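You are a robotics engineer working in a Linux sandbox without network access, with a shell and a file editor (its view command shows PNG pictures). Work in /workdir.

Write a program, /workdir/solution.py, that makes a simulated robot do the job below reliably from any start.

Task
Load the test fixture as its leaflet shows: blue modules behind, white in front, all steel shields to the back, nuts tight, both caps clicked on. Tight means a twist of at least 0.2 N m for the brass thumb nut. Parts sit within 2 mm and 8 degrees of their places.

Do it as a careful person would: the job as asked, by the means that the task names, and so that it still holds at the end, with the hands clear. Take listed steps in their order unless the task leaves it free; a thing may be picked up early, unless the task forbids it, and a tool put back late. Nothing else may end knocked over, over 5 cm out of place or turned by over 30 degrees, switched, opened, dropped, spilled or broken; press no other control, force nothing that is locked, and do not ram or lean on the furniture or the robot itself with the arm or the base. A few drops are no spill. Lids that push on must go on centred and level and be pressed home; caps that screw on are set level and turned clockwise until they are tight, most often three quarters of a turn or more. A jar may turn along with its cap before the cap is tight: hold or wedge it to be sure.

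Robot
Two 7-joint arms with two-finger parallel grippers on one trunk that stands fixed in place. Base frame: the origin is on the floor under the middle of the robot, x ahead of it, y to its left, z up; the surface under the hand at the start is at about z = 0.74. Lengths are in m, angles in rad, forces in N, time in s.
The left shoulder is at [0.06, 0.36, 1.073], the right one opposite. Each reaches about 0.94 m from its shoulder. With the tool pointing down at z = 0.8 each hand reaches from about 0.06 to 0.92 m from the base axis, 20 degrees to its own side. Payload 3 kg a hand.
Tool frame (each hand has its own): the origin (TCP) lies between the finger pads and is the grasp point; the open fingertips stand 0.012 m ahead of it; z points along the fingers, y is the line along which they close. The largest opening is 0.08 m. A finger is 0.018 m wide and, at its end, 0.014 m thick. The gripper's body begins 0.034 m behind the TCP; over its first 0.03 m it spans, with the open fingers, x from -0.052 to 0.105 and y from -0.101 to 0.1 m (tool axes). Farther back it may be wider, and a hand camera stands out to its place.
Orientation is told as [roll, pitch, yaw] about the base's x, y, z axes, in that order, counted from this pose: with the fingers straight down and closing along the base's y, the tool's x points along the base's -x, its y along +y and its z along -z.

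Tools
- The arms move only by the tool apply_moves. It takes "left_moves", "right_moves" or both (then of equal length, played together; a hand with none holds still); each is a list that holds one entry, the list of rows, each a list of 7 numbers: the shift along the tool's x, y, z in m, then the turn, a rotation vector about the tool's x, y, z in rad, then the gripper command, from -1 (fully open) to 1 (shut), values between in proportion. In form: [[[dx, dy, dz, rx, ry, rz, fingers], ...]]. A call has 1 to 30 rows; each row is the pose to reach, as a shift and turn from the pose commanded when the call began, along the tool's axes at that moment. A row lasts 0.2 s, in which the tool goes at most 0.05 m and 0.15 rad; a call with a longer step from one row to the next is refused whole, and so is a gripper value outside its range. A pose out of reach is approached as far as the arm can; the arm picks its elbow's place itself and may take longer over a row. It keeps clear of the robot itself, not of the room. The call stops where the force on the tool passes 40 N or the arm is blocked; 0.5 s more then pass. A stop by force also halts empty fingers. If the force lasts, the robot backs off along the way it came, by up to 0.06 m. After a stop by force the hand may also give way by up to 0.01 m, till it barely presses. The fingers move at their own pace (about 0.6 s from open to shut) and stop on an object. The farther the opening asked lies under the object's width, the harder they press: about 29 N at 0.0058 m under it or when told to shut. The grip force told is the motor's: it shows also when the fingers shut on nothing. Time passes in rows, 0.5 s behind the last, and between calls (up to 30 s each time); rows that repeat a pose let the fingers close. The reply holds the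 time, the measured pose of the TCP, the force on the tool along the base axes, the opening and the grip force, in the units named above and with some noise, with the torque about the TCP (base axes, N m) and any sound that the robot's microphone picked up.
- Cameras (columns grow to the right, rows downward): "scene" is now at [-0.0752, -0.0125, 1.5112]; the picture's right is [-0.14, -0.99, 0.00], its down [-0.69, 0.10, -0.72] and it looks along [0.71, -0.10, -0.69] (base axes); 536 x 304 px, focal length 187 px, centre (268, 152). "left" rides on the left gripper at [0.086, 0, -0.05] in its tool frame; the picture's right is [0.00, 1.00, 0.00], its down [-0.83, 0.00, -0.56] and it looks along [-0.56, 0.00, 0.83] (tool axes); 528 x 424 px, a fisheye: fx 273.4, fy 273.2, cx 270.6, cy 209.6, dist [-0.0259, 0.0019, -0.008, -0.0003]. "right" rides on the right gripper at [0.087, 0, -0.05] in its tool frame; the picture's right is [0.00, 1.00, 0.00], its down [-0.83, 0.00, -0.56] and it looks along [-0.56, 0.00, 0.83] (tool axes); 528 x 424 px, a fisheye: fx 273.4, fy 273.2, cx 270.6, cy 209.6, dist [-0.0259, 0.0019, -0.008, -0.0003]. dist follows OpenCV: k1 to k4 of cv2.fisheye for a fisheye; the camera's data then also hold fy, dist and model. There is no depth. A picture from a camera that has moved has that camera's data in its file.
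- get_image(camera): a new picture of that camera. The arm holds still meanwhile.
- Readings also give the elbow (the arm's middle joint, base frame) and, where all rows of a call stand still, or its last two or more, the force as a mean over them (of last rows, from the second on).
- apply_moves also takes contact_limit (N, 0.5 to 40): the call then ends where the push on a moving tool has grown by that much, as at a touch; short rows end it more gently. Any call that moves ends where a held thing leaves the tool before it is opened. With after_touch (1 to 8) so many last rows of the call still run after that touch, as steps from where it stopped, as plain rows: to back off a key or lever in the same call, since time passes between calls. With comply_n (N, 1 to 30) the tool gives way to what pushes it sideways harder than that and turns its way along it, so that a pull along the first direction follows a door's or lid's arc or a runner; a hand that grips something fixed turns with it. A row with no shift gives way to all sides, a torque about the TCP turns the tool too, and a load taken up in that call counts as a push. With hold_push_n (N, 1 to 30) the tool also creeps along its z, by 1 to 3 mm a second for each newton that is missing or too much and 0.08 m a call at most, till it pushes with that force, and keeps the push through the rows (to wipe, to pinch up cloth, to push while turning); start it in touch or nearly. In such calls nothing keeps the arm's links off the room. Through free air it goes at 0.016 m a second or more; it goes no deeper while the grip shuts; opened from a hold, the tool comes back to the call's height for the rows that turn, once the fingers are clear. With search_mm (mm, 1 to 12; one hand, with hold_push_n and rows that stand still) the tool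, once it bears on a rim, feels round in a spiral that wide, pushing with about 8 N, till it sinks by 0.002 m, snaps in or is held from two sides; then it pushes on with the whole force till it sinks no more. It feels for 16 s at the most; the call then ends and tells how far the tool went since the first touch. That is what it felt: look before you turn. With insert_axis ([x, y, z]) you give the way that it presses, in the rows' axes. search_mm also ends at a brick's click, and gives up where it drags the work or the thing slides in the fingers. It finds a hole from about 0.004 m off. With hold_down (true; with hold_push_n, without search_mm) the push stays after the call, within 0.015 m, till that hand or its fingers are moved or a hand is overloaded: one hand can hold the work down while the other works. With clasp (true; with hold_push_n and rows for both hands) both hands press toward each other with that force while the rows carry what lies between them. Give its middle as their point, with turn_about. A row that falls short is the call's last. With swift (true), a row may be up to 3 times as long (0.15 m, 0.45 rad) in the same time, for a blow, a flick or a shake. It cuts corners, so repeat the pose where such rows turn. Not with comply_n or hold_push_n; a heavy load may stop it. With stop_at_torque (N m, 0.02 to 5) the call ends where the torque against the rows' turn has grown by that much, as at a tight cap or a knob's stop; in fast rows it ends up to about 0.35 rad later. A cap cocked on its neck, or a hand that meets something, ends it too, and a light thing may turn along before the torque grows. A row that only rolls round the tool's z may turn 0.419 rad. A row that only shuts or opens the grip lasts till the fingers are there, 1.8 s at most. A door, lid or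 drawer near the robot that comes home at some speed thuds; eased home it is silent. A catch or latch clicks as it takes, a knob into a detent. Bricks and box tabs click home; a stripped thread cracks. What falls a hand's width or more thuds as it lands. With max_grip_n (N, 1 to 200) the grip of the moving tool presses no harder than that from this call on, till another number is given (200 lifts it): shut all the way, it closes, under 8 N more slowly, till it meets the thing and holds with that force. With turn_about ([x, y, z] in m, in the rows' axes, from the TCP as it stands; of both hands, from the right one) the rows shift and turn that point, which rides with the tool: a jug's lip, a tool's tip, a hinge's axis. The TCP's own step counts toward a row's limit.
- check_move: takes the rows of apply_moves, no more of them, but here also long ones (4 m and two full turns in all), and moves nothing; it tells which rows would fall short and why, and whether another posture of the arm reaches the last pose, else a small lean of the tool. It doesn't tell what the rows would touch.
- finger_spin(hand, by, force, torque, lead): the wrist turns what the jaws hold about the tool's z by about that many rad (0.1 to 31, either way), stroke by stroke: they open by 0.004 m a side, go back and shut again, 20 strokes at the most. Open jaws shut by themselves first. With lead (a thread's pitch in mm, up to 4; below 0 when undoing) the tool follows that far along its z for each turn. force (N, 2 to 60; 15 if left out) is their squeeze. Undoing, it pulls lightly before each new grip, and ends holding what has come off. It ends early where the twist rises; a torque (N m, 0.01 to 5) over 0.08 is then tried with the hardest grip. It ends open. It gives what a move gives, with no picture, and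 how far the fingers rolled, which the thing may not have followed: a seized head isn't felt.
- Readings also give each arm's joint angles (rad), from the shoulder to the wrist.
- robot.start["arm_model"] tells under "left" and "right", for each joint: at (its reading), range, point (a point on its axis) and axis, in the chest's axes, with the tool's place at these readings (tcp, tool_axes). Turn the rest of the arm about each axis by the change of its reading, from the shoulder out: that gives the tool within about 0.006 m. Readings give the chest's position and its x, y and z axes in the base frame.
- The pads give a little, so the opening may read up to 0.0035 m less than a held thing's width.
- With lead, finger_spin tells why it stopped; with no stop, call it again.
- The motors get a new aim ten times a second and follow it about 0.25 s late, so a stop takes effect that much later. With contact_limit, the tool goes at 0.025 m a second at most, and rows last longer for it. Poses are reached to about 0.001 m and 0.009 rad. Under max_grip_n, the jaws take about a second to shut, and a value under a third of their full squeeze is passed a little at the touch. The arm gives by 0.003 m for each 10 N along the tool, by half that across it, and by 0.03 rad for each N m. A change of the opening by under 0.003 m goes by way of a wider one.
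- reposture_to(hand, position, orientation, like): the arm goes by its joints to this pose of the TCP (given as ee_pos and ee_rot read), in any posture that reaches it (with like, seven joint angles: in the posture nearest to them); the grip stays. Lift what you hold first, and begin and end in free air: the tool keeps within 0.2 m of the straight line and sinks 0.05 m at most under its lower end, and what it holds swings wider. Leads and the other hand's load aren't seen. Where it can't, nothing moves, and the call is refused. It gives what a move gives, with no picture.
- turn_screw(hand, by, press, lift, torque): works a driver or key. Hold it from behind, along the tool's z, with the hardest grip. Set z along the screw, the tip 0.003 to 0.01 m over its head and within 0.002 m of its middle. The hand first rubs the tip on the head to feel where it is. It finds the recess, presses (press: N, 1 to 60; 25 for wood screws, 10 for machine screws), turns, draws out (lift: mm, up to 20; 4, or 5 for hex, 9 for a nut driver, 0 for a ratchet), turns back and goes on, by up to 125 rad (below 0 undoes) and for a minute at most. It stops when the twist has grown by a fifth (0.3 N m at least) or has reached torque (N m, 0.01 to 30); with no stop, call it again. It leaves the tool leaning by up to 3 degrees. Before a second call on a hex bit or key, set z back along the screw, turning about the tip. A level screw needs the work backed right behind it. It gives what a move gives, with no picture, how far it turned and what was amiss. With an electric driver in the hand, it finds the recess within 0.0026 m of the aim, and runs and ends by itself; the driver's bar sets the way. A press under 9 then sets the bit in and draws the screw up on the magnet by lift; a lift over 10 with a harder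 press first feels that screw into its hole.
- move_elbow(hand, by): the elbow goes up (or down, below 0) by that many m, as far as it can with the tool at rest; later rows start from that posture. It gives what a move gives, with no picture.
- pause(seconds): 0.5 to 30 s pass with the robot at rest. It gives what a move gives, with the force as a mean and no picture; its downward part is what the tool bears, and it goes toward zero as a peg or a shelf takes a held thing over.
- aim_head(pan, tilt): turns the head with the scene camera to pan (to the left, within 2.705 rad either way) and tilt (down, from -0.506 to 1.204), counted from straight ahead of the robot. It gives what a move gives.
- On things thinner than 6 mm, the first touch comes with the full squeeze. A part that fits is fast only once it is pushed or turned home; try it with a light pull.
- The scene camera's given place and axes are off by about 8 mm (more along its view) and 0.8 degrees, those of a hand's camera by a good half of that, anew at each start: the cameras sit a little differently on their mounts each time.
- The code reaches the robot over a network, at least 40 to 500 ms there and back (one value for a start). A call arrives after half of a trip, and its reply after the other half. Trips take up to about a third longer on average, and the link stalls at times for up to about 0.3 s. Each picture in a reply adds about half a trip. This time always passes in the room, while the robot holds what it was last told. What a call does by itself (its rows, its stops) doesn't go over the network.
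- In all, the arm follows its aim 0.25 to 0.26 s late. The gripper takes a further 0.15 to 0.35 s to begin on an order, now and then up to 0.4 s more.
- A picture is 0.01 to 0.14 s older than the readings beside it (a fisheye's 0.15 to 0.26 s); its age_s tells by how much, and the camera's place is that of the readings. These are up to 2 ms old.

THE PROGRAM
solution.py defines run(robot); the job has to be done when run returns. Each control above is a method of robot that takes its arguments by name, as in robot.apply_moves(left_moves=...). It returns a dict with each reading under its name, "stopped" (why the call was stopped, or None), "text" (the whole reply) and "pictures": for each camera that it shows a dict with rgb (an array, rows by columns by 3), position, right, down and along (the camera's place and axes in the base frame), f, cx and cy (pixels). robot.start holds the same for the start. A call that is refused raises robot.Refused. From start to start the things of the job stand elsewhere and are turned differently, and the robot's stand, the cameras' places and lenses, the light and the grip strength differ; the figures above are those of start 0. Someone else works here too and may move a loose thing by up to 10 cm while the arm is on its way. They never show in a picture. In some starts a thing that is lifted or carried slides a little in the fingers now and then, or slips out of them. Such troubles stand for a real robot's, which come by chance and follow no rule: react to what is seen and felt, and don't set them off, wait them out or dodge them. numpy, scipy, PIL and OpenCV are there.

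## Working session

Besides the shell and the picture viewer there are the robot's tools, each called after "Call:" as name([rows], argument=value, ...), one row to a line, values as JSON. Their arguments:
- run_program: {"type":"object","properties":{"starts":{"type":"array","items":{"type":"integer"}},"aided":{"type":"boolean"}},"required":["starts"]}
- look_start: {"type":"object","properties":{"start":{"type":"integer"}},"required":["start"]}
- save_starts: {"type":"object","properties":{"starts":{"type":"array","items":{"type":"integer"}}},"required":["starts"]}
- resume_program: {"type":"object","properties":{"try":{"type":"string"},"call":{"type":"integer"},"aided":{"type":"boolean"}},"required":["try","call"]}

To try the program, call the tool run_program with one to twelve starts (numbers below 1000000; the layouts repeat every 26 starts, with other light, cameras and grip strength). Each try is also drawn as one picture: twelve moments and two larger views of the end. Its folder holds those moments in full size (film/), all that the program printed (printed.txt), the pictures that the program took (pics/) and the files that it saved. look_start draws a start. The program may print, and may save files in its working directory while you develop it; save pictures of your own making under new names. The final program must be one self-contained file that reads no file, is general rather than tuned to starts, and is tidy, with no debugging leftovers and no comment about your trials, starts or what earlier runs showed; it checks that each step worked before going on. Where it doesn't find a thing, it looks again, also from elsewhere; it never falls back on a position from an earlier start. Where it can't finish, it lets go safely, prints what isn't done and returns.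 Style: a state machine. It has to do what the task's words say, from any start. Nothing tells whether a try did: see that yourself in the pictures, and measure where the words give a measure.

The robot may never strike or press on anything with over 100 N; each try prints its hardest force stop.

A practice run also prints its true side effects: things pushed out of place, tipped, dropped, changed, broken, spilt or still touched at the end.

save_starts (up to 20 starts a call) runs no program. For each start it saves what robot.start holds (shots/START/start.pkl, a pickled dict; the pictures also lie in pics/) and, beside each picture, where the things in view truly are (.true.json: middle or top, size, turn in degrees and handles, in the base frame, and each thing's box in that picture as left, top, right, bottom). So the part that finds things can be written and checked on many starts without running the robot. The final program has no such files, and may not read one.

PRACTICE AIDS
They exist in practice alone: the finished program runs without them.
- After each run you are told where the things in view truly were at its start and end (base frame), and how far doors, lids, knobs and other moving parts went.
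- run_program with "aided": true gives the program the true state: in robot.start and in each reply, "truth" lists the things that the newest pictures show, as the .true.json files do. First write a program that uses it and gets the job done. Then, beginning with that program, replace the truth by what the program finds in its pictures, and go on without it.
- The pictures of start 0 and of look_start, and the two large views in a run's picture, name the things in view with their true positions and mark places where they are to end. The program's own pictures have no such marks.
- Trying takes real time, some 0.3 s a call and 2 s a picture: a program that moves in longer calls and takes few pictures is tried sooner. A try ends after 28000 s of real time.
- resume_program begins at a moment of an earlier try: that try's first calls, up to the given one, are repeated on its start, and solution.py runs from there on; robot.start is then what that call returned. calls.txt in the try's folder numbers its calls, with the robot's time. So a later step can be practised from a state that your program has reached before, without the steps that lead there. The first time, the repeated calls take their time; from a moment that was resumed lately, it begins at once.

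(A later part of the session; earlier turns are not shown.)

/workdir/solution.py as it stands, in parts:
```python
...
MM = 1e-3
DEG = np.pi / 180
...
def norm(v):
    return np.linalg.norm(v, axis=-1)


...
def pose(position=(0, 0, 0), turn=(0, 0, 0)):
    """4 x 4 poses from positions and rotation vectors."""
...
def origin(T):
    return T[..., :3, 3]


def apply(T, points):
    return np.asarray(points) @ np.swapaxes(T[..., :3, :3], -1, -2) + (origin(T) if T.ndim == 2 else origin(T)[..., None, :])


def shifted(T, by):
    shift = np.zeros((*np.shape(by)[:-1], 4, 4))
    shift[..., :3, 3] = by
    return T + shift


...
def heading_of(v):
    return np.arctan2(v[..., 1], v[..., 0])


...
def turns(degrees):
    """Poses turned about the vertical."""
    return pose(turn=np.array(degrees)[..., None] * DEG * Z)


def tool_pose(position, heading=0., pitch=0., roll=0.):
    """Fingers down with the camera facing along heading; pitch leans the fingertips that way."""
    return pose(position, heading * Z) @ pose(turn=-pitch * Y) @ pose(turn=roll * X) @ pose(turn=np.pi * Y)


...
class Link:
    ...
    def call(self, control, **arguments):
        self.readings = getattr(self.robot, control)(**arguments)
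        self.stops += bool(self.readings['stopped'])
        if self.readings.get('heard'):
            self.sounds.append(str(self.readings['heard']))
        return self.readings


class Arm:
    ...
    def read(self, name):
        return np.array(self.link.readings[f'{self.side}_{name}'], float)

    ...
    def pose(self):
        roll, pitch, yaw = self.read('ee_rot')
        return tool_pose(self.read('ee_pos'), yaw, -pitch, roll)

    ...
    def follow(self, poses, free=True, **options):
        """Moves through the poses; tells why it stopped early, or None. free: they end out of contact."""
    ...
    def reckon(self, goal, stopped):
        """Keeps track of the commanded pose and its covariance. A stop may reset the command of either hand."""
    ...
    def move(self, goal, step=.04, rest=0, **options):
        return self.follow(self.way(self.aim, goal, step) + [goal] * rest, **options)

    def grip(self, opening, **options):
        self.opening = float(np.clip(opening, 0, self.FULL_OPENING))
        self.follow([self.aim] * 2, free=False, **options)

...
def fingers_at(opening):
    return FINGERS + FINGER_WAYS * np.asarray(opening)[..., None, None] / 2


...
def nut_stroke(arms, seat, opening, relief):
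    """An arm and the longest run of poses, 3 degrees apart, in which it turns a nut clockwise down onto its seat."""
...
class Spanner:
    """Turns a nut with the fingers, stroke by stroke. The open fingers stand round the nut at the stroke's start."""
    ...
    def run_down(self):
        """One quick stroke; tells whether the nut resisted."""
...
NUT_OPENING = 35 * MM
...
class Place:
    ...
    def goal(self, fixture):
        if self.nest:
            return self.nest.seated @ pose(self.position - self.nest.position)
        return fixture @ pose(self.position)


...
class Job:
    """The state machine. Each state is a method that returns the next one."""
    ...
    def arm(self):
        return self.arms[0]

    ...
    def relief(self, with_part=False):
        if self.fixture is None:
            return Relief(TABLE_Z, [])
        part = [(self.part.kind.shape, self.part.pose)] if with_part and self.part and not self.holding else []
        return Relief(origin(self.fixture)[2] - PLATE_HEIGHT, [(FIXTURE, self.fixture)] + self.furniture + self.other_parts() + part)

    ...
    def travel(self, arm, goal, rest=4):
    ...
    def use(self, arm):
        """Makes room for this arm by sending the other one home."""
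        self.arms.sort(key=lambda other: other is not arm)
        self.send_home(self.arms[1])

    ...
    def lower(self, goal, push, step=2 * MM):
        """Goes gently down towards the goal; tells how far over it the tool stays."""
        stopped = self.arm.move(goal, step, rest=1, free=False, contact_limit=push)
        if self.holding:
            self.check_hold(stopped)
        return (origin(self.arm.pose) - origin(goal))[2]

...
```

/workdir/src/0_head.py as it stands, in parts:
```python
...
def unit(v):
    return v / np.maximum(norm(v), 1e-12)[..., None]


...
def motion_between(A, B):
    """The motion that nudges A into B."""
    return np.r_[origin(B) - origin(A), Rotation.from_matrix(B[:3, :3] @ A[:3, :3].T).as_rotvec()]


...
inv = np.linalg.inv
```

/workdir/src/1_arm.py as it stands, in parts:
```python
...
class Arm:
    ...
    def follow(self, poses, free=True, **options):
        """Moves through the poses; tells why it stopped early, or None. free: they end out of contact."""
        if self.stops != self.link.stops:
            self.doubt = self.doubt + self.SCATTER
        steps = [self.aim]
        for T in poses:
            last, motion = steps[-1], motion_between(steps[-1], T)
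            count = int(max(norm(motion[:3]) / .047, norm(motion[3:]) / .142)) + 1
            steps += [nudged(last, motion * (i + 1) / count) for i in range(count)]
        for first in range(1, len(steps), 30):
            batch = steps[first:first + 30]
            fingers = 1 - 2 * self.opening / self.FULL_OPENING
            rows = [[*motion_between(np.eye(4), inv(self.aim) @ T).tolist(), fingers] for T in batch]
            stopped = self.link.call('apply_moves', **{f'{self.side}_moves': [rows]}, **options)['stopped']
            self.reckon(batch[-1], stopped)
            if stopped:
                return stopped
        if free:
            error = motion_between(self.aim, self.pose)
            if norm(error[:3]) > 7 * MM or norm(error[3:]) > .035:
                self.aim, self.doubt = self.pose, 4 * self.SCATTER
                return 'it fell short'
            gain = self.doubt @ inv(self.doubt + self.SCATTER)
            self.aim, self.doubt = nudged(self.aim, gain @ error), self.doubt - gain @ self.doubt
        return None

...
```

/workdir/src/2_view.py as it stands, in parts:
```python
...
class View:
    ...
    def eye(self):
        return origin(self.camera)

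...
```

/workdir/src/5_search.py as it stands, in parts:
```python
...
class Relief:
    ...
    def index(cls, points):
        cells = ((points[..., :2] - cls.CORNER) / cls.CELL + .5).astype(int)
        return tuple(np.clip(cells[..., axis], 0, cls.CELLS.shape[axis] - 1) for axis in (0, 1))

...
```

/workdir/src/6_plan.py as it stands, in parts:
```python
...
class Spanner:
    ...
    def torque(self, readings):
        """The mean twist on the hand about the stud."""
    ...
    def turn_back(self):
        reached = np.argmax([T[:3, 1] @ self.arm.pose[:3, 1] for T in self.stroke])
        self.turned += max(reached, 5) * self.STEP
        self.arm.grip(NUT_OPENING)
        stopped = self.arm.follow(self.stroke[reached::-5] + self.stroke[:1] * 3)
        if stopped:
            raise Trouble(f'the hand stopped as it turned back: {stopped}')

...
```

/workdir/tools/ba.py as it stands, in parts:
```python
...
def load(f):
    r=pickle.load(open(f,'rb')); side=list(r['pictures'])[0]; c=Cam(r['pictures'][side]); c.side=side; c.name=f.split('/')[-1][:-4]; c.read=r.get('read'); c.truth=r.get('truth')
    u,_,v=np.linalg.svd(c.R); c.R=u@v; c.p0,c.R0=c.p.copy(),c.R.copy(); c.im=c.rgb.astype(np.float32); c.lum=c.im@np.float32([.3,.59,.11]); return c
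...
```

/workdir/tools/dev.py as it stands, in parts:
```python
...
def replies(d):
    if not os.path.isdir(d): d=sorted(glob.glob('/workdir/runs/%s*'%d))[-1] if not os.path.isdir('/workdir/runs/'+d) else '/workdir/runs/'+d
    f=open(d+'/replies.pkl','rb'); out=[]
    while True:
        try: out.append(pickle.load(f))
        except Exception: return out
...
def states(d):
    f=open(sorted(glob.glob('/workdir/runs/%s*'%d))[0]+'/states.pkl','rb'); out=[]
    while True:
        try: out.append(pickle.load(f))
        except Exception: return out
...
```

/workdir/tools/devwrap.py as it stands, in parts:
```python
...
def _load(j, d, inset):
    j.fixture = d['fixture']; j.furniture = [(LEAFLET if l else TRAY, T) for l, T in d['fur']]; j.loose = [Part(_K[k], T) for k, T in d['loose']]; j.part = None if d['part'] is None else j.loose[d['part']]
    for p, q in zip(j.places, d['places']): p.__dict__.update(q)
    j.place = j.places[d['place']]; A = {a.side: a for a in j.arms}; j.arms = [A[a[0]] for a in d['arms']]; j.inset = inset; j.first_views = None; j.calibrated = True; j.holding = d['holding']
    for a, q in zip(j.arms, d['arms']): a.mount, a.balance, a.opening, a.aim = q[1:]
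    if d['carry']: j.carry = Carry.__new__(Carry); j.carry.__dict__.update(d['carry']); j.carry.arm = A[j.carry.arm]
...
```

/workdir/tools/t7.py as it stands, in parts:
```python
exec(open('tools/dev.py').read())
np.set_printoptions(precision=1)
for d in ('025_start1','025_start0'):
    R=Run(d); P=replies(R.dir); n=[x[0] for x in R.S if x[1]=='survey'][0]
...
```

```bash
cd /workdir; sed -n '1213,1218p' runs/025_start1/calls.txt | cut -c1-150; for d in 014 015 016 017 018 019; do head -2 runs/${d}_start1/calls.txt | cut -c1-200; done; cat runs/014_start1/log.txt | grep -i -A3 "spin\|rolled" | cut -c1-600 | head -20; sed -n 104,116p runs/014_start1/solution.py | cut -c1-220; python3 - <<'E'
exec(open('tools/dev.py').read())
R=replies('025_start1')
last=None
for i in range(1214,1362):
    n,kw,r=R[i]
    t=[t for t in r.get('truth') or [] if 'nut' in t['name'] and norm(np.array(t['centre'][:2])-[.777,-.173])<.01]
    if t and (t[0]['yaw']!=last):
        last=t[0]['yaw']; print(i,len(kw['right_moves'][0]),t[0]['yaw'],t[0]['centre'][2],'hand',round(r['right_ee_rot'][2]/DEG),r['right_wrist_torque'][2],r['right_width'],(r['stopped'] or '')[:50])
print(t)
E
```

```text
1213 2299.3 s apply_moves
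1214 2299.3 s get_image
1215 2306.3 s apply_moves
1216 2307.2 s apply_moves
1217 2309.4 s apply_moves
1218 2310.8 s apply_moves
1 3.1 s apply_moves
2 4.1 s apply_moves
1 3.1 s apply_moves
2 4.1 s apply_moves
1 3.1 s apply_moves
2 4.1 s apply_moves
1 3.1 s apply_moves
2 4.1 s apply_moves
1 3.1 s apply_moves
2 4.1 s apply_moves
1 3.1 s apply_moves
2 4.1 s apply_moves
fingers rolled: 19.722
strokes: 7
spin l t 330.0 p [0.7769, 0.0717, 0.8047] e [-0.9  0.   7.2] [-2.000e+00  1.000e+00  2.264e+03] F [-0.8, 0.1, 0.1] T [0.01, -0.01, 0.0] w 0.0398 g 0.0  {'fingers rolled': 19.722, 'strokes': 7}
      TRUE [0.777, 0.071, 0.792] -105.0 0 [0.785, 0.8] [0.026, 0.025, 0.015]
time_s: 394.3
left_ee_pos: [0.777, 0.0712, 0.8028]
--
fingers rolled: 15.708
strokes: 6
spin l t 394.3 p [0.777, 0.0712, 0.8028] e [-0.8 -0.5  5.3] [  -5.   -5. 2257.] F [-0.5, -0.2, 0.1] T [0.01, -0.02, 0.03] w 0.0404 g 0.0  {'fingers rolled': 15.708, 'strokes': 6}
      TRUE [0.777, 0.071, 0.79] 77.0 0 [0.782, 0.797] [0.026, 0.025, 0.015]
time_s: 444.3
left_ee_pos: [0.777, 0.0713, 0.8027]
--
fingers rolled: 7.575
strokes: 5
stopped: the twist at the wrist rose to the torqu
spin l t 444.3 p [0.777, 0.0713, 0.8027] e [-0.8 -0.4  5.2] [    7.    16. -2267.] F [0.2, -0.2, -1.0] T [-0.01, 0.0, 0.0] w 0.0403 g 0.0 the twist at the wrist rose to the torque asked for {'fingers rolled': 7.575, 'strokes': 5}
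      TRUE [0.777, 0.071, 0.789] 52.0 0 [0.781, 0.796] [0.026, 0.025, 0.015]
time_s: 472.0
    l.go(p + .08 * Z, step=.02); l.pic('n2')
    q = np.array([XF, YC + .122, .795 + .0145])
    l.go(q + .02 * Z); l.fine(q + .004 * Z); l.show('above'); tr(l, 'nut'); l.pic('n3')
    l.go(q - .012 * Z, step=.001, contact_limit=3); l.show('touch'); tr(l, 'nut'); l.pic('n4')
    for k in range(4):
        l.r = robot.finger_spin(hand='left', by=20, lead=1.0, torque=.3, force=15); l.n = 0
        print(l.r['text'][:900]); l.show('spin'); tr(l, 'nut')
    l.p, l.R = l.meas(); l.g = 0
    l.go(l.p + .05 * Z); l.pic('n5')Traceback (most recent call last):
  File "<stdin>", line 8, in <module>
KeyError: 'right_moves'
```

```bash
cd /workdir; cat > /tmp/n.py <<'E'
exec(open('tools/dev.py').read())
R=replies(sys.argv[1])
last=None
for i in range(int(sys.argv[2]),int(sys.argv[3])):
    n,kw,r=R[i]
    t=[t for t in r.get('truth') or [] if 'nut' in t['name'] and norm(np.array(t['centre'][:2])-[float(sys.argv[4]),-.173])<.01]
    if t and (t[0]['yaw']!=last) and n=='apply_moves':
        last=t[0]['yaw']; print(i,len(kw['right_moves'][0]),t[0]['yaw'],t[0]['centre'][2],'hand',round(r['right_ee_rot'][2]/DEG),r['right_wrist_torque'][2],r['right_width'],(r['stopped'] or '')[:50])
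print(t)
E
python3 /tmp/n.py 025_start1 1215 1362 .777 | tail -22; python3 /tmp/n.py 025_start0 1351 1720 .777 | tail -22;  python3 /tmp/n.py 025_start0 1005 1150 .849 | tail -12
```

```text
1250 8 28.0 0.79 hand -79 -0.01 0.0243 
1255 30 156.0 0.79 hand -26 0.03 0.024 
1256 8 102.0 0.789 hand -80 0.02 0.024 
1261 30 -109.0 0.789 hand -10 -0.07 0.025 stopped in row 29 (right hand): the torque grew by
1262 2 -108.0 0.789 hand -10 -0.02 0.0348 
1270 2 -112.0 0.789 hand -163 0.09 0.0254 
1273 2 -115.0 0.789 hand -166 0.0 0.0254 
1276 2 -117.0 0.789 hand -169 0.14 0.0254 
1278 1 -118.0 0.789 hand -169 0.09 0.0254 
1279 2 -120.0 0.789 hand -172 0.12 0.0254 
1282 2 -121.0 0.789 hand -175 0.15 0.0254 
1285 2 -122.0 0.789 hand -178 0.1 0.0254 
1303 2 -123.0 0.789 hand 164 0.23 0.0243 
1304 1 -124.0 0.789 hand 164 0.13 0.0243 
1306 2 -126.0 0.789 hand 161 0.12 0.0243 
1309 2 -128.0 0.789 hand 159 0.23 0.0243 
1312 2 -131.0 0.789 hand 155 0.24 0.0243 
1315 2 -133.0 0.789 hand 152 0.34 0.0242 
1318 2 -135.0 0.789 hand 150 0.35 0.0242 
1320 1 -136.0 0.789 hand 149 0.2 0.0242 
1325 1 -137.0 0.789 hand 143 0.14 0.0246 
[{'name': 'brass thumb nut', 'centre': [0.777, -0.173, 0.789], 'size': [0.026, 0.025, 0.015], 'yaw': -137.0, 'tilt': 0, 'foot_top_z': [0.781, 0.796]}]
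1565 2 -106.0 0.789 hand -166 0.08 0.0251 
1588 2 -108.0 0.789 hand -163 0.09 0.0252 
1606 30 -107.0 0.789 hand -160 -0.03 0.0252 stopped in row 2 (right hand): the torque grew by 
1614 2 -108.0 0.789 hand -163 0.1 0.0253 
1618 1 -109.0 0.789 hand -166 0.08 0.025 
1632 30 -107.0 0.789 hand -161 -0.05 0.0257 stopped in row 2 (right hand): the torque grew by 
1640 2 -109.0 0.789 hand -163 0.09 0.0253 
1643 2 -110.0 0.789 hand -166 0.19 0.0253 
1656 1 -109.0 0.789 hand -178 -0.15 0.0247 
1658 2 -110.0 0.789 hand 179 0.02 0.0246 
1661 2 -112.0 0.789 hand 176 0.22 0.0246 
1664 2 -115.0 0.789 hand 173 0.11 0.0246 
1667 2 -117.0 0.789 hand 170 0.16 0.0246 
1670 2 -119.0 0.789 hand 167 0.3 0.0246 
1671 1 -120.0 0.789 hand 167 0.12 0.0246 
1673 2 -122.0 0.789 hand 164 0.26 0.0246 
1678 1 -123.0 0.789 hand 161 0.18 0.0243 
1688 2 -124.0 0.789 hand 149 0.21 0.0252 
1705 1 -123.0 0.789 hand 133 -0.18 0.0246 
1712 2 -124.0 0.789 hand 125 0.33 0.0246 
1713 1 -125.0 0.789 hand 125 0.16 0.0246 
[{'name': 'brass thumb nut', 'centre': [0.777, -0.172, 0.789], 'size': [0.026, 0.025, 0.015], 'yaw': -125.0, 'tilt': 0, 'foot_top_z': [0.781, 0.796]}]
1097 1 166.0 0.789 hand 60 -0.16 0.0241 
1099 2 165.0 0.789 hand 58 0.05 0.0241 
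1102 2 163.0 0.789 hand 55 0.13 0.0241 
1103 1 162.0 0.789 hand 55 0.03 0.0241 
1105 2 160.0 0.789 hand 52 0.3 0.0241 
1108 2 158.0 0.789 hand 49 0.24 0.0241 
1111 2 156.0 0.789 hand 46 0.41 0.0241 
1114 2 154.0 0.789 hand 43 0.37 0.0241 
1115 1 153.0 0.789 hand 43 0.1 0.0241 
1117 2 152.0 0.789 hand 40 0.25 0.0246 
1123 2 151.0 0.789 hand 34 0.21 0.0249 
[{'name': 'brass thumb nut', 'centre': [0.849, -0.172, 0.789], 'size': [0.026, 0.025, 0.015], 'yaw': 151.0, 'tilt': 0, 'foot_top_z': [0.781, 0.796]}]
```

```bash
cd /workdir; cat > tools/mkexp.py <<'E'
# usage: mkexp.py RUN CALL STATE body.py  -> solution.py that resumes with a loaded Job j
exec(open('/workdir/tools/dev.py').read())
import base64,zlib
d,n,name,body=sys.argv[1],int(sys.argv[2]),sys.argv[3],sys.argv[4]
st=[x for x in states(d) if x[0]==n and x[1]==name][-1]
inset=np.load(sorted(glob.glob('/workdir/runs/%s*'%d))[0]+'/inset.npy')
blob=base64.b64encode(zlib.compress(pickle.dumps((st[2],inset))))
src=''.join(open(f).read() for f in sorted(glob.glob('/workdir/src/[0-9]*.py')))+open('/workdir/tools/devwrap.py').read()
src+='''
import base64 as _b, zlib as _z
def _run(robot):
    d, inset = _pk.loads(_z.decompress(_b.b64decode(%r)))
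    j = Job(robot); _load(j, d, inset.astype(float)); experiment(j, robot)
'''%blob+open(body).read()
open('/workdir/solution.py','w').write(src); compile(src,'s','exec')
E
cat > /tmp/e1.py <<'E'
def experiment(j, robot):
    seat = origin(j.place.goal(j.fixture)); arm, stroke = nut_stroke(j.arms, seat, NUT_OPENING, j.relief()); j.use(arm); arm.opening = NUT_OPENING
    j.travel(arm, shifted(stroke[0], .022 * Z)); j.lower(stroke[0], push=5, step=3.5 * MM)
    def yaw():
        t = [t for t in j.link.readings.get('truth') or [] if 'nut' in t['name'] and norm(np.array(t['centre'][:2]) - seat[:2]) < .01]
        return t[0]['yaw'] if t else None
    sp = Spanner(arm, stroke, seat)
    while not sp.run_down(): pass
    print('down', yaw())
    h0 = heading_of(-stroke[0][:3, 0]) / DEG
    def P(a, pitch=0, dz=0, dx=0, dy=0, roll=0):
        T = tool_pose((-5 * np.tan(pitch * DEG) + dx) * MM * X + dy * MM * Y, 0., pitch * DEG, roll * DEG); T = shifted(T, ((4 + dz) * MM - apply(T, fingers_at(.025))[:, 2].min()) * Z)
        return shifted(turns(h0 - a) @ T, seat)
    def goto(T): arm.grip(NUT_OPENING + 3 * MM); arm.move(T, .01, rest=2)
    def loosen():
        for k in range(4):
            y = yaw()
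            if y > -112: break
            goto(P(100)); arm.grip(0, max_grip_n=200); arm.follow([P(100 - a) for a in np.arange(3, -100 - y + 10 * k, 3)], free=False); arm.grip(NUT_OPENING)
    def stroke_(step, length, g=21, a0=60, **kw):
        goto(P(a0, **kw)); arm.grip(0, max_grip_n=g)
        if step < 8.1: st = arm.follow([P(a0 + a, **kw) for a in np.arange(step, length + .1, step)], free=False)
        else:
            rows = [[0, 0, 0, 0, 0, a * DEG, 1] for a in np.arange(step, length + .1, step)]
            st = j.link.call('apply_moves', **{arm.side + '_moves': [rows]})['stopped']; arm.reckon(arm.aim @ pose(turn=rows[-1][5] * Z), st)
        f = arm.force; arm.grip(NUT_OPENING); return yaw(), np.round(f).tolist()
    for name, step, length, n, kw in [('slow', 2, 60, 2, {}), ('mid', 8, 160, 2, {}), ('fast', 23, 184, 2, {}), ('high', 3, 90, 2, dict(dz=6)), ('pitch20', 3, 90, 2, dict(pitch=20, a0=95)),
                                      ('dx+5', 3, 90, 1, dict(dx=5)), ('dx-5', 3, 90, 1, dict(dx=-5)), ('dy+3', 3, 90, 1, dict(dy=3)), ('roll6', 3, 90, 1, dict(roll=6)), ('g29', 3, 90, 1, dict(g=29)), ('g12', 3, 90, 1, dict(g=12))]:
        loosen(); print(name, 'from', yaw(), [stroke_(step, length, **kw) for _ in range(n)])
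    loosen(); out = [yaw()]
    for a in range(0, 75, 5):
        goto(P(60 + a)); arm.grip(0, max_grip_n=21); out.append(yaw())
    print('regrip', out)
    loosen(); goto(P(60))
    for tq in (.1, .15, .2, .25, .3):
        r = j.link.call('finger_spin', hand=arm.side, by=3, torque=tq); arm.aim = arm.pose; arm.opening = .04; arm.follow([arm.aim], free=False)
        print('spin', tq, yaw(), r['stopped'], r.get('fingers rolled'), r.get('strokes'))
E
python3 tools/mkexp.py 025_start1 1214 fasten /tmp/e1.py
```

```text
(no output)
```

Call:
resume_program(try="025_start1", call=1214, aided=true)

```text
start 1: the program ran to its end; ended at 3006 s after 258 calls; force stops 0; side effects: none; picture: runs/026_start1/film.png
truly, at the start (base frame, m): nest bar middle [0.901, -0.251, 0.749], turned -91.0 degrees; contact bar middle [0.743, -0.383, 0.746], turned -98.0 degrees; blue sensor module middle [0.841, 0.377, 0.748], turned -96.0 degrees; blue sensor module middle [0.837, 0.336, 0.748], turned -96.0 degrees; blue sensor module middle [0.832, 0.296, 0.748], turned -96.0 degrees; blue sensor module middle [0.828, 0.255, 0.748], turned -96.0 degrees; blue sensor module middle [0.824, 0.214, 0.748], turned -96.0 degrees; nest bar middle [0.828, -0.371, 0.749], turned -93.0 degrees; contact bar middle [0.676, -0.282, 0.746], turned -94.0 degrees; white sensor module middle [0.789, 0.382, 0.748], turned 84.0 degrees; white sensor module middle [0.785, 0.342, 0.748], turned 84.0 degrees; white sensor module middle [0.781, 0.301, 0.748], turned 84.0 degrees; white sensor module middle [0.776, 0.26, 0.748], turned 84.0 degrees; white sensor module middle [0.772, 0.219, 0.748], turned 84.0 degrees; brass thumb nut middle [0.592, 0.275, 0.747], turned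 -94.0 degrees; brass thumb nut middle [0.656, 0.146, 0.747], turned -55.0 degrees
truly, at the end (base frame, m): nest bar middle [0.85, -0.051, 0.763], turned -90.0 degrees; contact bar middle [0.776, -0.051, 0.777], turned -90.0 degrees; blue sensor module middle [0.849, 0.025, 0.766], turned -90.0 degrees; blue sensor module middle [0.849, -0.013, 0.766], turned -90.0 degrees; blue sensor module middle [0.85, -0.052, 0.766], turned -90.0 degrees; blue sensor module middle [0.85, -0.09, 0.766], turned -90.0 degrees; blue sensor module middle [0.85, -0.128, 0.766], turned -90.0 degrees; nest bar middle [0.778, -0.05, 0.763], turned -90.0 degrees; contact bar middle [0.85, -0.051, 0.777], turned -90.0 degrees; white sensor module middle [0.778, 0.026, 0.766], turned -90.0 degrees; white sensor module middle [0.778, -0.012, 0.766], turned -90.0 degrees; white sensor module middle [0.778, -0.05, 0.766], turned -90.0 degrees; white sensor module middle [0.778, -0.088, 0.766], turned -90.0 degrees; white sensor module middle [0.778, -0.126, 0.766], turned -90.0 degrees; brass thumb nut middle [0.777, -0.173, 0.789], turned -124.0 degrees; brass thumb nut middle [0.849, -0.173, 0.789], turned -141.0 degrees
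```

```bash
cd /workdir; cut -c1-220 runs/026_start1/log.txt
```

```text
      #47 stopped in row 30 (right hand): the torque g  [-1.5, 0.2, 0.2]
down -109.0
slow from -109.0 [(-127.0, [-3.0, 1.0, 0.0]), (-128.0, [-4.0, -1.0, 4.0])]
mid from -93.0 [(-126.0, [-1.0, 0.0, 1.0]), (-127.0, [-1.0, -1.0, 2.0])]
fast from -103.0 [(-128.0, [2.0, 0.0, 0.0]), (-132.0, [-1.0, -1.0, 1.0])]
high from -91.0 [(-123.0, [-2.0, 1.0, -0.0]), (-124.0, [-0.0, 0.0, -0.0])]
pitch20 from -102.0 [(-127.0, [-1.0, 4.0, 0.0]), (-128.0, [-1.0, 3.0, -1.0])]
dx+5 from -100.0 [(-126.0, [2.0, 2.0, -0.0])]
dx-5 from -102.0 [(-128.0, [-4.0, -3.0, 0.0])]
dy+3 from -101.0 [(-126.0, [5.0, -2.0, 1.0])]
roll6 from -101.0 [(-122.0, [-2.0, -0.0, 2.0])]
g29 from -101.0 [(-131.0, [-4.0, 1.0, -0.0])]
g12 from -90.0 [(-117.0, [-4.0, 0.0, 2.0])]
regrip [-102.0, -102.0, -102.0, -102.0, -102.0, -102.0, -102.0, -102.0, -103.0, -103.0, -103.0, -103.0, -102.0, -102.0, -103.0, -103.0]
      #249 the twist at the wrist rose to the torque as 
spin 0.1 -116.0 the twist at the wrist rose to the torque asked for 0.017 2
      #251 the twist at the wrist rose to the torque as 
spin 0.15 -120.0 the twist at the wrist rose to the torque asked for 1.117 3
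spin 0.2 -122.0 None 3.002 4
spin 0.25 -123.0 None 3.002 3
spin 0.3 -124.0 None 3.002 3
cpu 4 calls 258
```

```bash
cd /workdir; python3 - <<'E'
s=open('/tmp/e1.py').read()
head=s[:s.index("    for name, step, length, n, kw in")]
open('/tmp/e_head.py','w').write(head)
open('/tmp/e2.py','w').write(head+'''
    def push(name, opening, off, way, a0, N=30, pitch=0):
        loosen(); arm.grip(NUT_OPENING, max_grip_n=21); arm.move(shifted(arm.aim, .025 * Z), .01); arm.opening = opening
        Q = lambda a, d: P(a, pitch, 0, *((off - d) * np.array(way)))
        arm.move(shifted(Q(a0, -4), .025 * Z), .02, rest=4); arm.move(Q(a0, -4), .006, rest=3); idle = sp.torque(3); d = 2; out = []
        print(name, 'from', yaw(), 'idle %.2f' % idle)
        for a in [0, 0] + list(range(0, 84, 4)):
            if arm.follow([Q(a0 + a, d)] * 3, free=False): break
            u = unit((origin(Q(a0 + a, 0)) - origin(Q(a0 + a, 1)))); f = arm.force @ u; t = arm.force @ np.cross(Z, u)
            out.append('%d:%s d%.1f N%.0f/%.0f T%.0f' % (a, yaw(), d, f, t, 100 * (sp.torque(1) - idle))); d += np.clip((N - f) * .08, -1.5, 1.5)
        print('  '.join(out), arm.width); arm.move(Q(a0 + a, -4), .004, free=False); arm.move(shifted(arm.aim, .025 * Z), .01); arm.opening = NUT_OPENING + 3 * MM
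        arm.move(shifted(P(100), .025 * Z), .02, rest=4); arm.move(P(100), .006, rest=1)
    print('h0', h0)
    a0 = h0 % 360 - 40
    push('open', .08, 12.4 - 40, (0, 1), a0)
    push('side', 0, 12.4 + 9, (-1, 0), a0)
    loosen(); out = [yaw()]
    for k in range(5):
        goto(P(a0, 16)); arm.grip(0, max_grip_n=21); L = [P(a0 + a, 16) for a in (22, 44, 66, 88, 88)]
        rows = [[*motion_between(np.eye(4), inv(arm.aim) @ T).tolist(), 1] for T in L]
        st = j.link.call('apply_moves', **{arm.side + '_moves': [rows]}, swift=True)['stopped']; arm.reckon(L[-1], st); out.append(yaw()); arm.grip(NUT_OPENING + 3 * MM)
    print('swift', out)
''')
E
python3 tools/mkexp.py 025_start1 1214 fasten /tmp/e2.py
```

```text
(no output)
```

Call:
resume_program(try="025_start1", call=1214, aided=true)

```text
start 1: the program ran to its end; ended at 2581 s after 130 calls; force stops 0; side effects: none; picture: runs/027_start1/film.png
truly, at the start (base frame, m): nest bar middle [0.901, -0.251, 0.749], turned -91.0 degrees; contact bar middle [0.743, -0.383, 0.746], turned -98.0 degrees; blue sensor module middle [0.841, 0.377, 0.748], turned -96.0 degrees; blue sensor module middle [0.837, 0.336, 0.748], turned -96.0 degrees; blue sensor module middle [0.832, 0.296, 0.748], turned -96.0 degrees; blue sensor module middle [0.828, 0.255, 0.748], turned -96.0 degrees; blue sensor module middle [0.824, 0.214, 0.748], turned -96.0 degrees; nest bar middle [0.828, -0.371, 0.749], turned -93.0 degrees; contact bar middle [0.676, -0.282, 0.746], turned -94.0 degrees; white sensor module middle [0.789, 0.382, 0.748], turned 84.0 degrees; white sensor module middle [0.785, 0.342, 0.748], turned 84.0 degrees; white sensor module middle [0.781, 0.301, 0.748], turned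 84.0 degrees; white sensor module middle [0.776, 0.26, 0.748], turned 84.0 degrees; white sensor module middle [0.772, 0.219, 0.748], turned 84.0 degrees; brass thumb nut middle [0.592, 0.275, 0.747], turned -94.0 degrees; brass thumb nut middle [0.656, 0.146, 0.747], turned -55.0 degrees
truly, at the end (base frame, m): nest bar middle [0.85, -0.051, 0.763], turned -90.0 degrees; contact bar middle [0.777, -0.051, 0.777], turned -90.0 degrees; blue sensor module middle [0.849, 0.025, 0.766], turned -90.0 degrees; blue sensor module middle [0.849, -0.013, 0.766], turned -90.0 degrees; blue sensor module middle [0.85, -0.052, 0.766], turned -90.0 degrees; blue sensor module middle [0.85, -0.09, 0.766], turned -90.0 degrees; blue sensor module middle [0.85, -0.128, 0.766], turned -90.0 degrees; nest bar middle [0.778, -0.05, 0.763], turned -90.0 degrees; contact bar middle [0.85, -0.051, 0.777], turned -90.0 degrees; white sensor module middle [0.778, 0.026, 0.766], turned -90.0 degrees; white sensor module middle [0.778, -0.012, 0.766], turned -90.0 degrees; white sensor module middle [0.778, -0.05, 0.766], turned -90.0 degrees; white sensor module middle [0.778, -0.088, 0.766], turned -90.0 degrees; white sensor module middle [0.778, -0.126, 0.766], turned -90.0 degrees; brass thumb nut middle [0.777, -0.173, 0.79], turned -174.0 degrees; brass thumb nut middle [0.849, -0.173, 0.789], turned -141.0 degrees
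```

```bash
cd /workdir; cut -c1-900 runs/027_start1/log.txt
```

```text
      #30 stopped in row 4 (right hand): the torque gr  [-2.7, -0.5, -0.7]
down -20.0
h0 -160.35686192579175
open from -20.0 idle -0.00
0:-22.0 d2.0 N5/0 T-3  0:-25.0 d3.5 N7/1 T4  0:-31.0 d5.0 N9/-1 T1  4:-35.0 d6.5 N11/-2 T-5  8:-39.0 d8.0 N14/-0 T0  12:-43.0 d9.3 N15/-0 T0  16:-47.0 d10.5 N17/-1 T-4  20:-50.0 d11.5 N18/-3 T-1  24:-54.0 d12.4 N20/-2 T-2  28:-58.0 d13.2 N20/-4 T4  32:-60.0 d14.0 N22/-5 T-5  36:-62.0 d14.6 N25/-6 T-2  40:-64.0 d15.0 N25/-5 T-4  44:-61.0 d15.4 N25/-2 T-3  48:-58.0 d15.8 N28/1 T-2  52:-52.0 d16.0 N26/4 T-2  56:-51.0 d16.4 N26/6 T1  60:-54.0 d16.7 N29/4 T1  64:-57.0 d16.7 N30/2 T1  68:-60.0 d16.7 N34/1 T3  72:-64.0 d16.4 N36/-1 T3  76:-68.0 d15.9 N35/0 T4  80:-73.0 d15.6 N34/1 T4 0.0802
side from -81.0 idle 0.01
0:-81.0 d2.0 N9/-1 T4  0:-81.0 d3.5 N14/-2 T1  0:-81.0 d4.8 N17/-1 T1  4:-81.0 d5.8 N22/-1 T-3  8:-81.0 d6.5 N24/1 T-2  12:-82.0 d6.9 N24/2 T2  16:-83.0 d7.4 N28/4 T3  20:-100.0 d7.6 N30/3 T7  24:-109.0 d7.6 N31/1 T0  28:-114.0 d7.5 N28/2 T3  32:-118.0 d7.6 N30/3 T2  36:-123.0 d7.7 N28/4 T3  40:-128.0 d7.8 N30/5 T-2  44:-133.0 d7.8 N30/6 T5  48:-139.0 d7.8 N28/6 T1  52:-145.0 d8.0 N26/5 T-0  56:-157.0 d8.3 N25/4 T2  60:-162.0 d8.7 N23/2 T2  64:-162.0 d9.3 N23/2 T3  68:-165.0 d9.8 N24/5 T3  72:-166.0 d10.3 N23/6 T6  76:-167.0 d10.8 N24/7 T5  80:-169.0 d11.3 N24/9 T10 0.0001
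swift [-103.0, 169.0, 82.0, -11.0, -89.0, -174.0]
cpu 2 calls 130
```

```bash
cd /workdir; sed -i 's/while not sp.run_down(): pass/while not (sp.run_down() and sp.turned > 5.9 * 6.283): pass/' /tmp/e2.py /tmp/e_head.py; python3 - <<'E'
s=open('/tmp/e2.py').read()
s=s.replace("    push('open', .08, 12.4 - 40, (0, 1), a0)\n","").replace("d = 2; out","d = 5; out")
s=s.replace("    push('side', 0, 12.4 + 9, (-1, 0), a0)\n","    push('side', 0, 12.4 + 9, (-1, 0), a0); push('side10', 0, 12.4 + 10, (-1, 0), a0, pitch=10)\n")
open('/tmp/e2.py','w').write(s)
E
python3 tools/mkexp.py 025_start1 1214 fasten /tmp/e2.py
```

```text
(no output)
```

Call:
resume_program(try="025_start1", call=1214, aided=true)

```text
start 1: the program ran to its end; ended at 2604 s after 121 calls; force stops 2, the hardest at 42 N; side effects: none; picture: runs/028_start1/film.png
truly, at the start (base frame, m): nest bar middle [0.901, -0.251, 0.749], turned -91.0 degrees; contact bar middle [0.743, -0.383, 0.746], turned -98.0 degrees; blue sensor module middle [0.841, 0.377, 0.748], turned -96.0 degrees; blue sensor module middle [0.837, 0.336, 0.748], turned -96.0 degrees; blue sensor module middle [0.832, 0.296, 0.748], turned -96.0 degrees; blue sensor module middle [0.828, 0.255, 0.748], turned -96.0 degrees; blue sensor module middle [0.824, 0.214, 0.748], turned -96.0 degrees; nest bar middle [0.828, -0.371, 0.749], turned -93.0 degrees; contact bar middle [0.676, -0.282, 0.746], turned -94.0 degrees; white sensor module middle [0.789, 0.382, 0.748], turned 84.0 degrees; white sensor module middle [0.785, 0.342, 0.748], turned 84.0 degrees; white sensor module middle [0.781, 0.301, 0.748], turned 84.0 degrees; white sensor module middle [0.776, 0.26, 0.748], turned 84.0 degrees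; white sensor module middle [0.772, 0.219, 0.748], turned 84.0 degrees; brass thumb nut middle [0.592, 0.275, 0.747], turned -94.0 degrees; brass thumb nut middle [0.656, 0.146, 0.747], turned -55.0 degrees
truly, at the end (base frame, m): nest bar middle [0.85, -0.051, 0.763], turned -90.0 degrees; contact bar middle [0.777, -0.051, 0.777], turned -90.0 degrees; blue sensor module middle [0.849, 0.025, 0.766], turned -90.0 degrees; blue sensor module middle [0.849, -0.013, 0.766], turned -90.0 degrees; blue sensor module middle [0.85, -0.052, 0.766], turned -90.0 degrees; blue sensor module middle [0.85, -0.09, 0.766], turned -90.0 degrees; blue sensor module middle [0.85, -0.128, 0.766], turned -90.0 degrees; nest bar middle [0.778, -0.05, 0.763], turned -90.0 degrees; contact bar middle [0.85, -0.051, 0.777], turned -90.0 degrees; white sensor module middle [0.778, 0.026, 0.766], turned -90.0 degrees; white sensor module middle [0.778, -0.012, 0.766], turned -90.0 degrees; white sensor module middle [0.778, -0.05, 0.766], turned -90.0 degrees; white sensor module middle [0.778, -0.088, 0.766], turned -90.0 degrees; white sensor module middle [0.778, -0.126, 0.766], turned -90.0 degrees; brass thumb nut middle [0.777, -0.173, 0.789], turned -134.0 degrees; brass thumb nut middle [0.849, -0.173, 0.789], turned -141.0 degrees
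```

```bash
cd /workdir; cut -c1-900 runs/028_start1/log.txt
```

```text
      #47 stopped in row 30 (right hand): the torque g  [-2.1, 0.3, -0.1]
down -112.0
h0 -160.35686192579175
side from -106.0 idle 0.01
      #76 stopped in row 2 (right hand): the force on   [-10.6, -4.7, 5.2]
0:-106.0 d5.0 N21/-3 T1  0:-106.0 d5.7 N25/-5 T-8  0:-105.0 d6.1 N25/-5 T-9  4:-105.0 d6.6 N24/-2 T-3  8:-105.0 d7.0 N25/0 T-3  12:-105.0 d7.5 N28/2 T-6  16:-105.0 d7.6 N26/5 T-1  20:-105.0 d7.9 N29/6 T-2  24:-105.0 d8.0 N30/9 T5  28:-108.0 d8.0 N29/11 T14  32:-111.0 d8.1 N29/13 T16  36:-113.0 d8.1 N29/14 T16  40:-116.0 d8.2 N29/16 T19  44:-117.0 d8.2 N29/17 T20 0.0
side10 from -101.0 idle 0.00
      #92 stopped in row 2 (right hand): the force on   [-0.3, -0.6, 0.1]
 0.0
swift [-100.0, -129.0, -131.0, -131.0, -133.0, -134.0]
cpu 2 calls 121
```

```bash
cd /workdir; python3 - <<'E'
p='src/1_arm.py'; s=open(p).read()
s=s.replace("norm(motion[3:]) / .142)) + 1","norm(motion[3:]) / .142) / (3 if 'swift' in options else 1)) + 1")
open(p,'w').write(s)
open('/tmp/e3.py','w').write(open('/tmp/e_head.py').read().replace("    while not (sp.run_down()","""    def brisk(tq, g=20):
        arm.grip(0, max_grip_n=g); st = arm.follow(sp.stroke[8:33:8] + sp.stroke[32:33], free=False, swift=True, stop_at_torque=tq); y = yaw(); t = sp.turned; sp.turn_back(); return tq, bool(st), round((sp.turned - t) / DEG), y
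    sp.run_down(); print('free', [brisk(t) for t in (.08, .11, .15, .2, .2)]); arm.grip(NUT_OPENING, max_grip_n=200)
    while not (sp.run_down()""")+'''
    print([brisk(t) for t in (.2, .2, .2, .4, .4, .4, .4, .2, .2, .2, .22, .22, .22, .25, .25, .25, .3, .3, .3)])
    print([brisk(t, 200) for t in (.3, .3, .4, .4, .4)])
''')
E
python3 tools/mkexp.py 025_start1 1214 fasten /tmp/e3.py
```

```text
(no output)
```

Call:
resume_program(try="025_start1", call=1214, aided=true)

```text
start 1: the program ran to its end; ended at 2676 s after 160 calls; force stops 0; side effects: none; picture: runs/029_start1/film.png
truly, at the start (base frame, m): nest bar middle [0.901, -0.251, 0.749], turned -91.0 degrees; contact bar middle [0.743, -0.383, 0.746], turned -98.0 degrees; blue sensor module middle [0.841, 0.377, 0.748], turned -96.0 degrees; blue sensor module middle [0.837, 0.336, 0.748], turned -96.0 degrees; blue sensor module middle [0.832, 0.296, 0.748], turned -96.0 degrees; blue sensor module middle [0.828, 0.255, 0.748], turned -96.0 degrees; blue sensor module middle [0.824, 0.214, 0.748], turned -96.0 degrees; nest bar middle [0.828, -0.371, 0.749], turned -93.0 degrees; contact bar middle [0.676, -0.282, 0.746], turned -94.0 degrees; white sensor module middle [0.789, 0.382, 0.748], turned 84.0 degrees; white sensor module middle [0.785, 0.342, 0.748], turned 84.0 degrees; white sensor module middle [0.781, 0.301, 0.748], turned 84.0 degrees; white sensor module middle [0.776, 0.26, 0.748], turned 84.0 degrees; white sensor module middle [0.772, 0.219, 0.748], turned 84.0 degrees; brass thumb nut middle [0.592, 0.275, 0.747], turned -94.0 degrees; brass thumb nut middle [0.656, 0.146, 0.747], turned -55.0 degrees
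truly, at the end (base frame, m): nest bar middle [0.85, -0.051, 0.763], turned -90.0 degrees; contact bar middle [0.777, -0.051, 0.777], turned -90.0 degrees; blue sensor module middle [0.849, 0.025, 0.766], turned -90.0 degrees; blue sensor module middle [0.849, -0.013, 0.766], turned -90.0 degrees; blue sensor module middle [0.85, -0.052, 0.766], turned -90.0 degrees; blue sensor module middle [0.85, -0.09, 0.766], turned -90.0 degrees; blue sensor module middle [0.85, -0.128, 0.766], turned -90.0 degrees; nest bar middle [0.778, -0.05, 0.763], turned -90.0 degrees; contact bar middle [0.85, -0.051, 0.777], turned -90.0 degrees; white sensor module middle [0.778, 0.026, 0.766], turned -90.0 degrees; white sensor module middle [0.778, -0.012, 0.766], turned -90.0 degrees; white sensor module middle [0.778, -0.05, 0.766], turned -90.0 degrees; white sensor module middle [0.778, -0.088, 0.766], turned -90.0 degrees; white sensor module middle [0.778, -0.126, 0.766], turned -90.0 degrees; brass thumb nut middle [0.777, -0.173, 0.789], turned -142.0 degrees; brass thumb nut middle [0.849, -0.173, 0.789], turned -141.0 degrees
```

```bash
cd /workdir; grep -v "torque g" runs/029_start1/log.txt | cut -c1-900
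```

```text
free [(0.08, False, 96, -113.0), (0.11, False, 96, 150.0), (0.15, False, 96, 55.0), (0.2, False, 96, -41.0), (0.2, False, 96, -138.0)]
down -110.0
[(0.2, False, 96, -124.0), (0.2, True, 15, -127.0), (0.2, True, 15, -128.0), (0.4, False, 96, -129.0), (0.4, False, 96, -129.0), (0.4, False, 96, -131.0), (0.4, False, 96, -132.0), (0.2, False, 96, -133.0), (0.2, True, 24, -130.0), (0.2, True, 15, -130.0), (0.22, True, 48, -130.0), (0.22, False, 96, -133.0), (0.22, True, 51, -133.0), (0.25, False, 96, -134.0), (0.25, False, 96, -134.0), (0.25, False, 96, -135.0), (0.3, False, 96, -135.0), (0.3, False, 96, -135.0), (0.3, False, 96, -135.0)]
[(0.3, True, 18, -139.0), (0.3, True, 24, -138.0), (0.4, True, 90, -140.0), (0.4, True, 54, -140.0), (0.4, True, 57, -142.0)]
cpu 2 calls 160
```

```bash
cd /workdir; python3 - <<'E'
exec(open('tools/dev.py').read())
R=replies('025_start0')
for n in (70,117,669,1326):
  for i in range(n-1,n+3):
    nm,kw,r=R[i]
    if nm!='apply_moves': print(i,nm); continue
    s='left' if 'left_moves' in kw else 'right'; rows=np.array(kw[s+'_moves'][0])
    print(i,s,len(rows),'dt %.1f'%(r['time_s']-[x for x in R[:i] if 'time_s' in x[2]][-1][2]['time_s']),'L',np.array(r['left_ee_pos'])*1e3,np.array(r['left_ee_rot']),'R',np.array(r['right_ee_pos'])*1e3,np.array(r['right_ee_rot']),(r['stopped'] or '')[:170], rows[-1][:6])
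  print()
E
```

```text
69 get_image
70 right 11 dt 4.0 L [499.  560.1 999.9] [-0.01  0.   -0.  ] R [ 896.2 -410.6  787.5] [ 0.   -0.35 -0.01]  [-0.02 -0.06  0.06  0.   -0.14  0.01]
71 get_image
72 right 8 dt 2.5 L [499.  560.  999.9] [-0.01  0.   -0.  ] R [ 896.6 -411.3  763.2] [ 0.   -0.35 -0.01]  [ 0.01 -0.    0.02  0.   -0.    0.  ]

116 get_image
117 right 11 dt 3.6 L [499.  558.8 999.3] [-0.  0. -0.] R [ 792.  -573.8  786.8] [ 0.    0.   -0.17]  [ 0.01 -0.06  0.06 -0.    0.    0.17]
118 get_image
119 right 8 dt 2.5 L [499.  558.7 999.3] [-0.  0. -0.] R [ 792.6 -573.9  761.7] [ 0.    0.   -0.17]  [-0.    0.    0.02 -0.    0.   -0.  ]

668 right 19 dt 4.5 L [ 499.5  559.7 1000.6] [-0. -0. -0.] R [777.2 -70.6 822.9] [0.   0.   1.57]  [-0.33 -0.03 -0.07 -0.   -0.   -0.05]
669 left 22 dt 5.2 L [807.8 116.1 898.1] [ 0.   -0.21 -1.05] R [776.9 -70.5 822.8] [0.   0.   1.57]  [-0.31 -0.44  0.1   0.11 -0.19  1.04]
670 get_image
671 left 10 dt 1.5 L [750.1  82.3 897.2] [ 0.   -0.21 -1.05] R [776.9 -70.8 822.7] [0.   0.   1.57]  [-0.  -0.1  0.   0.   0.  -0. ]

1325 right 2 dt 1.5 L [ 498.7  560.9 1001.8] [ 0. -0.  0.] R [644.2 215.9 785.8] [-0.01 -0.44  1.04]  [ 0. -0. -0.  0. -0.  0.]
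1326 right 25 dt 6.1 L [ 498.7  560.8 1001.8] [ 0. -0.  0.] R [ 502.7 -559.5  993.4] [0.01 0.   0.  ]  [ 0.58 -0.28 -0.5   0.21  0.41  1.02]
1327 left 18 dt 4.6 L [681.7 247.6 802.4] [ 0.01 -0.   -0.52] R [ 503.  -559.4  993.3] [0.01 0.   0.  ]  [-0.18 -0.31  0.2   0.    0.    0.52]
1328 get_image
```

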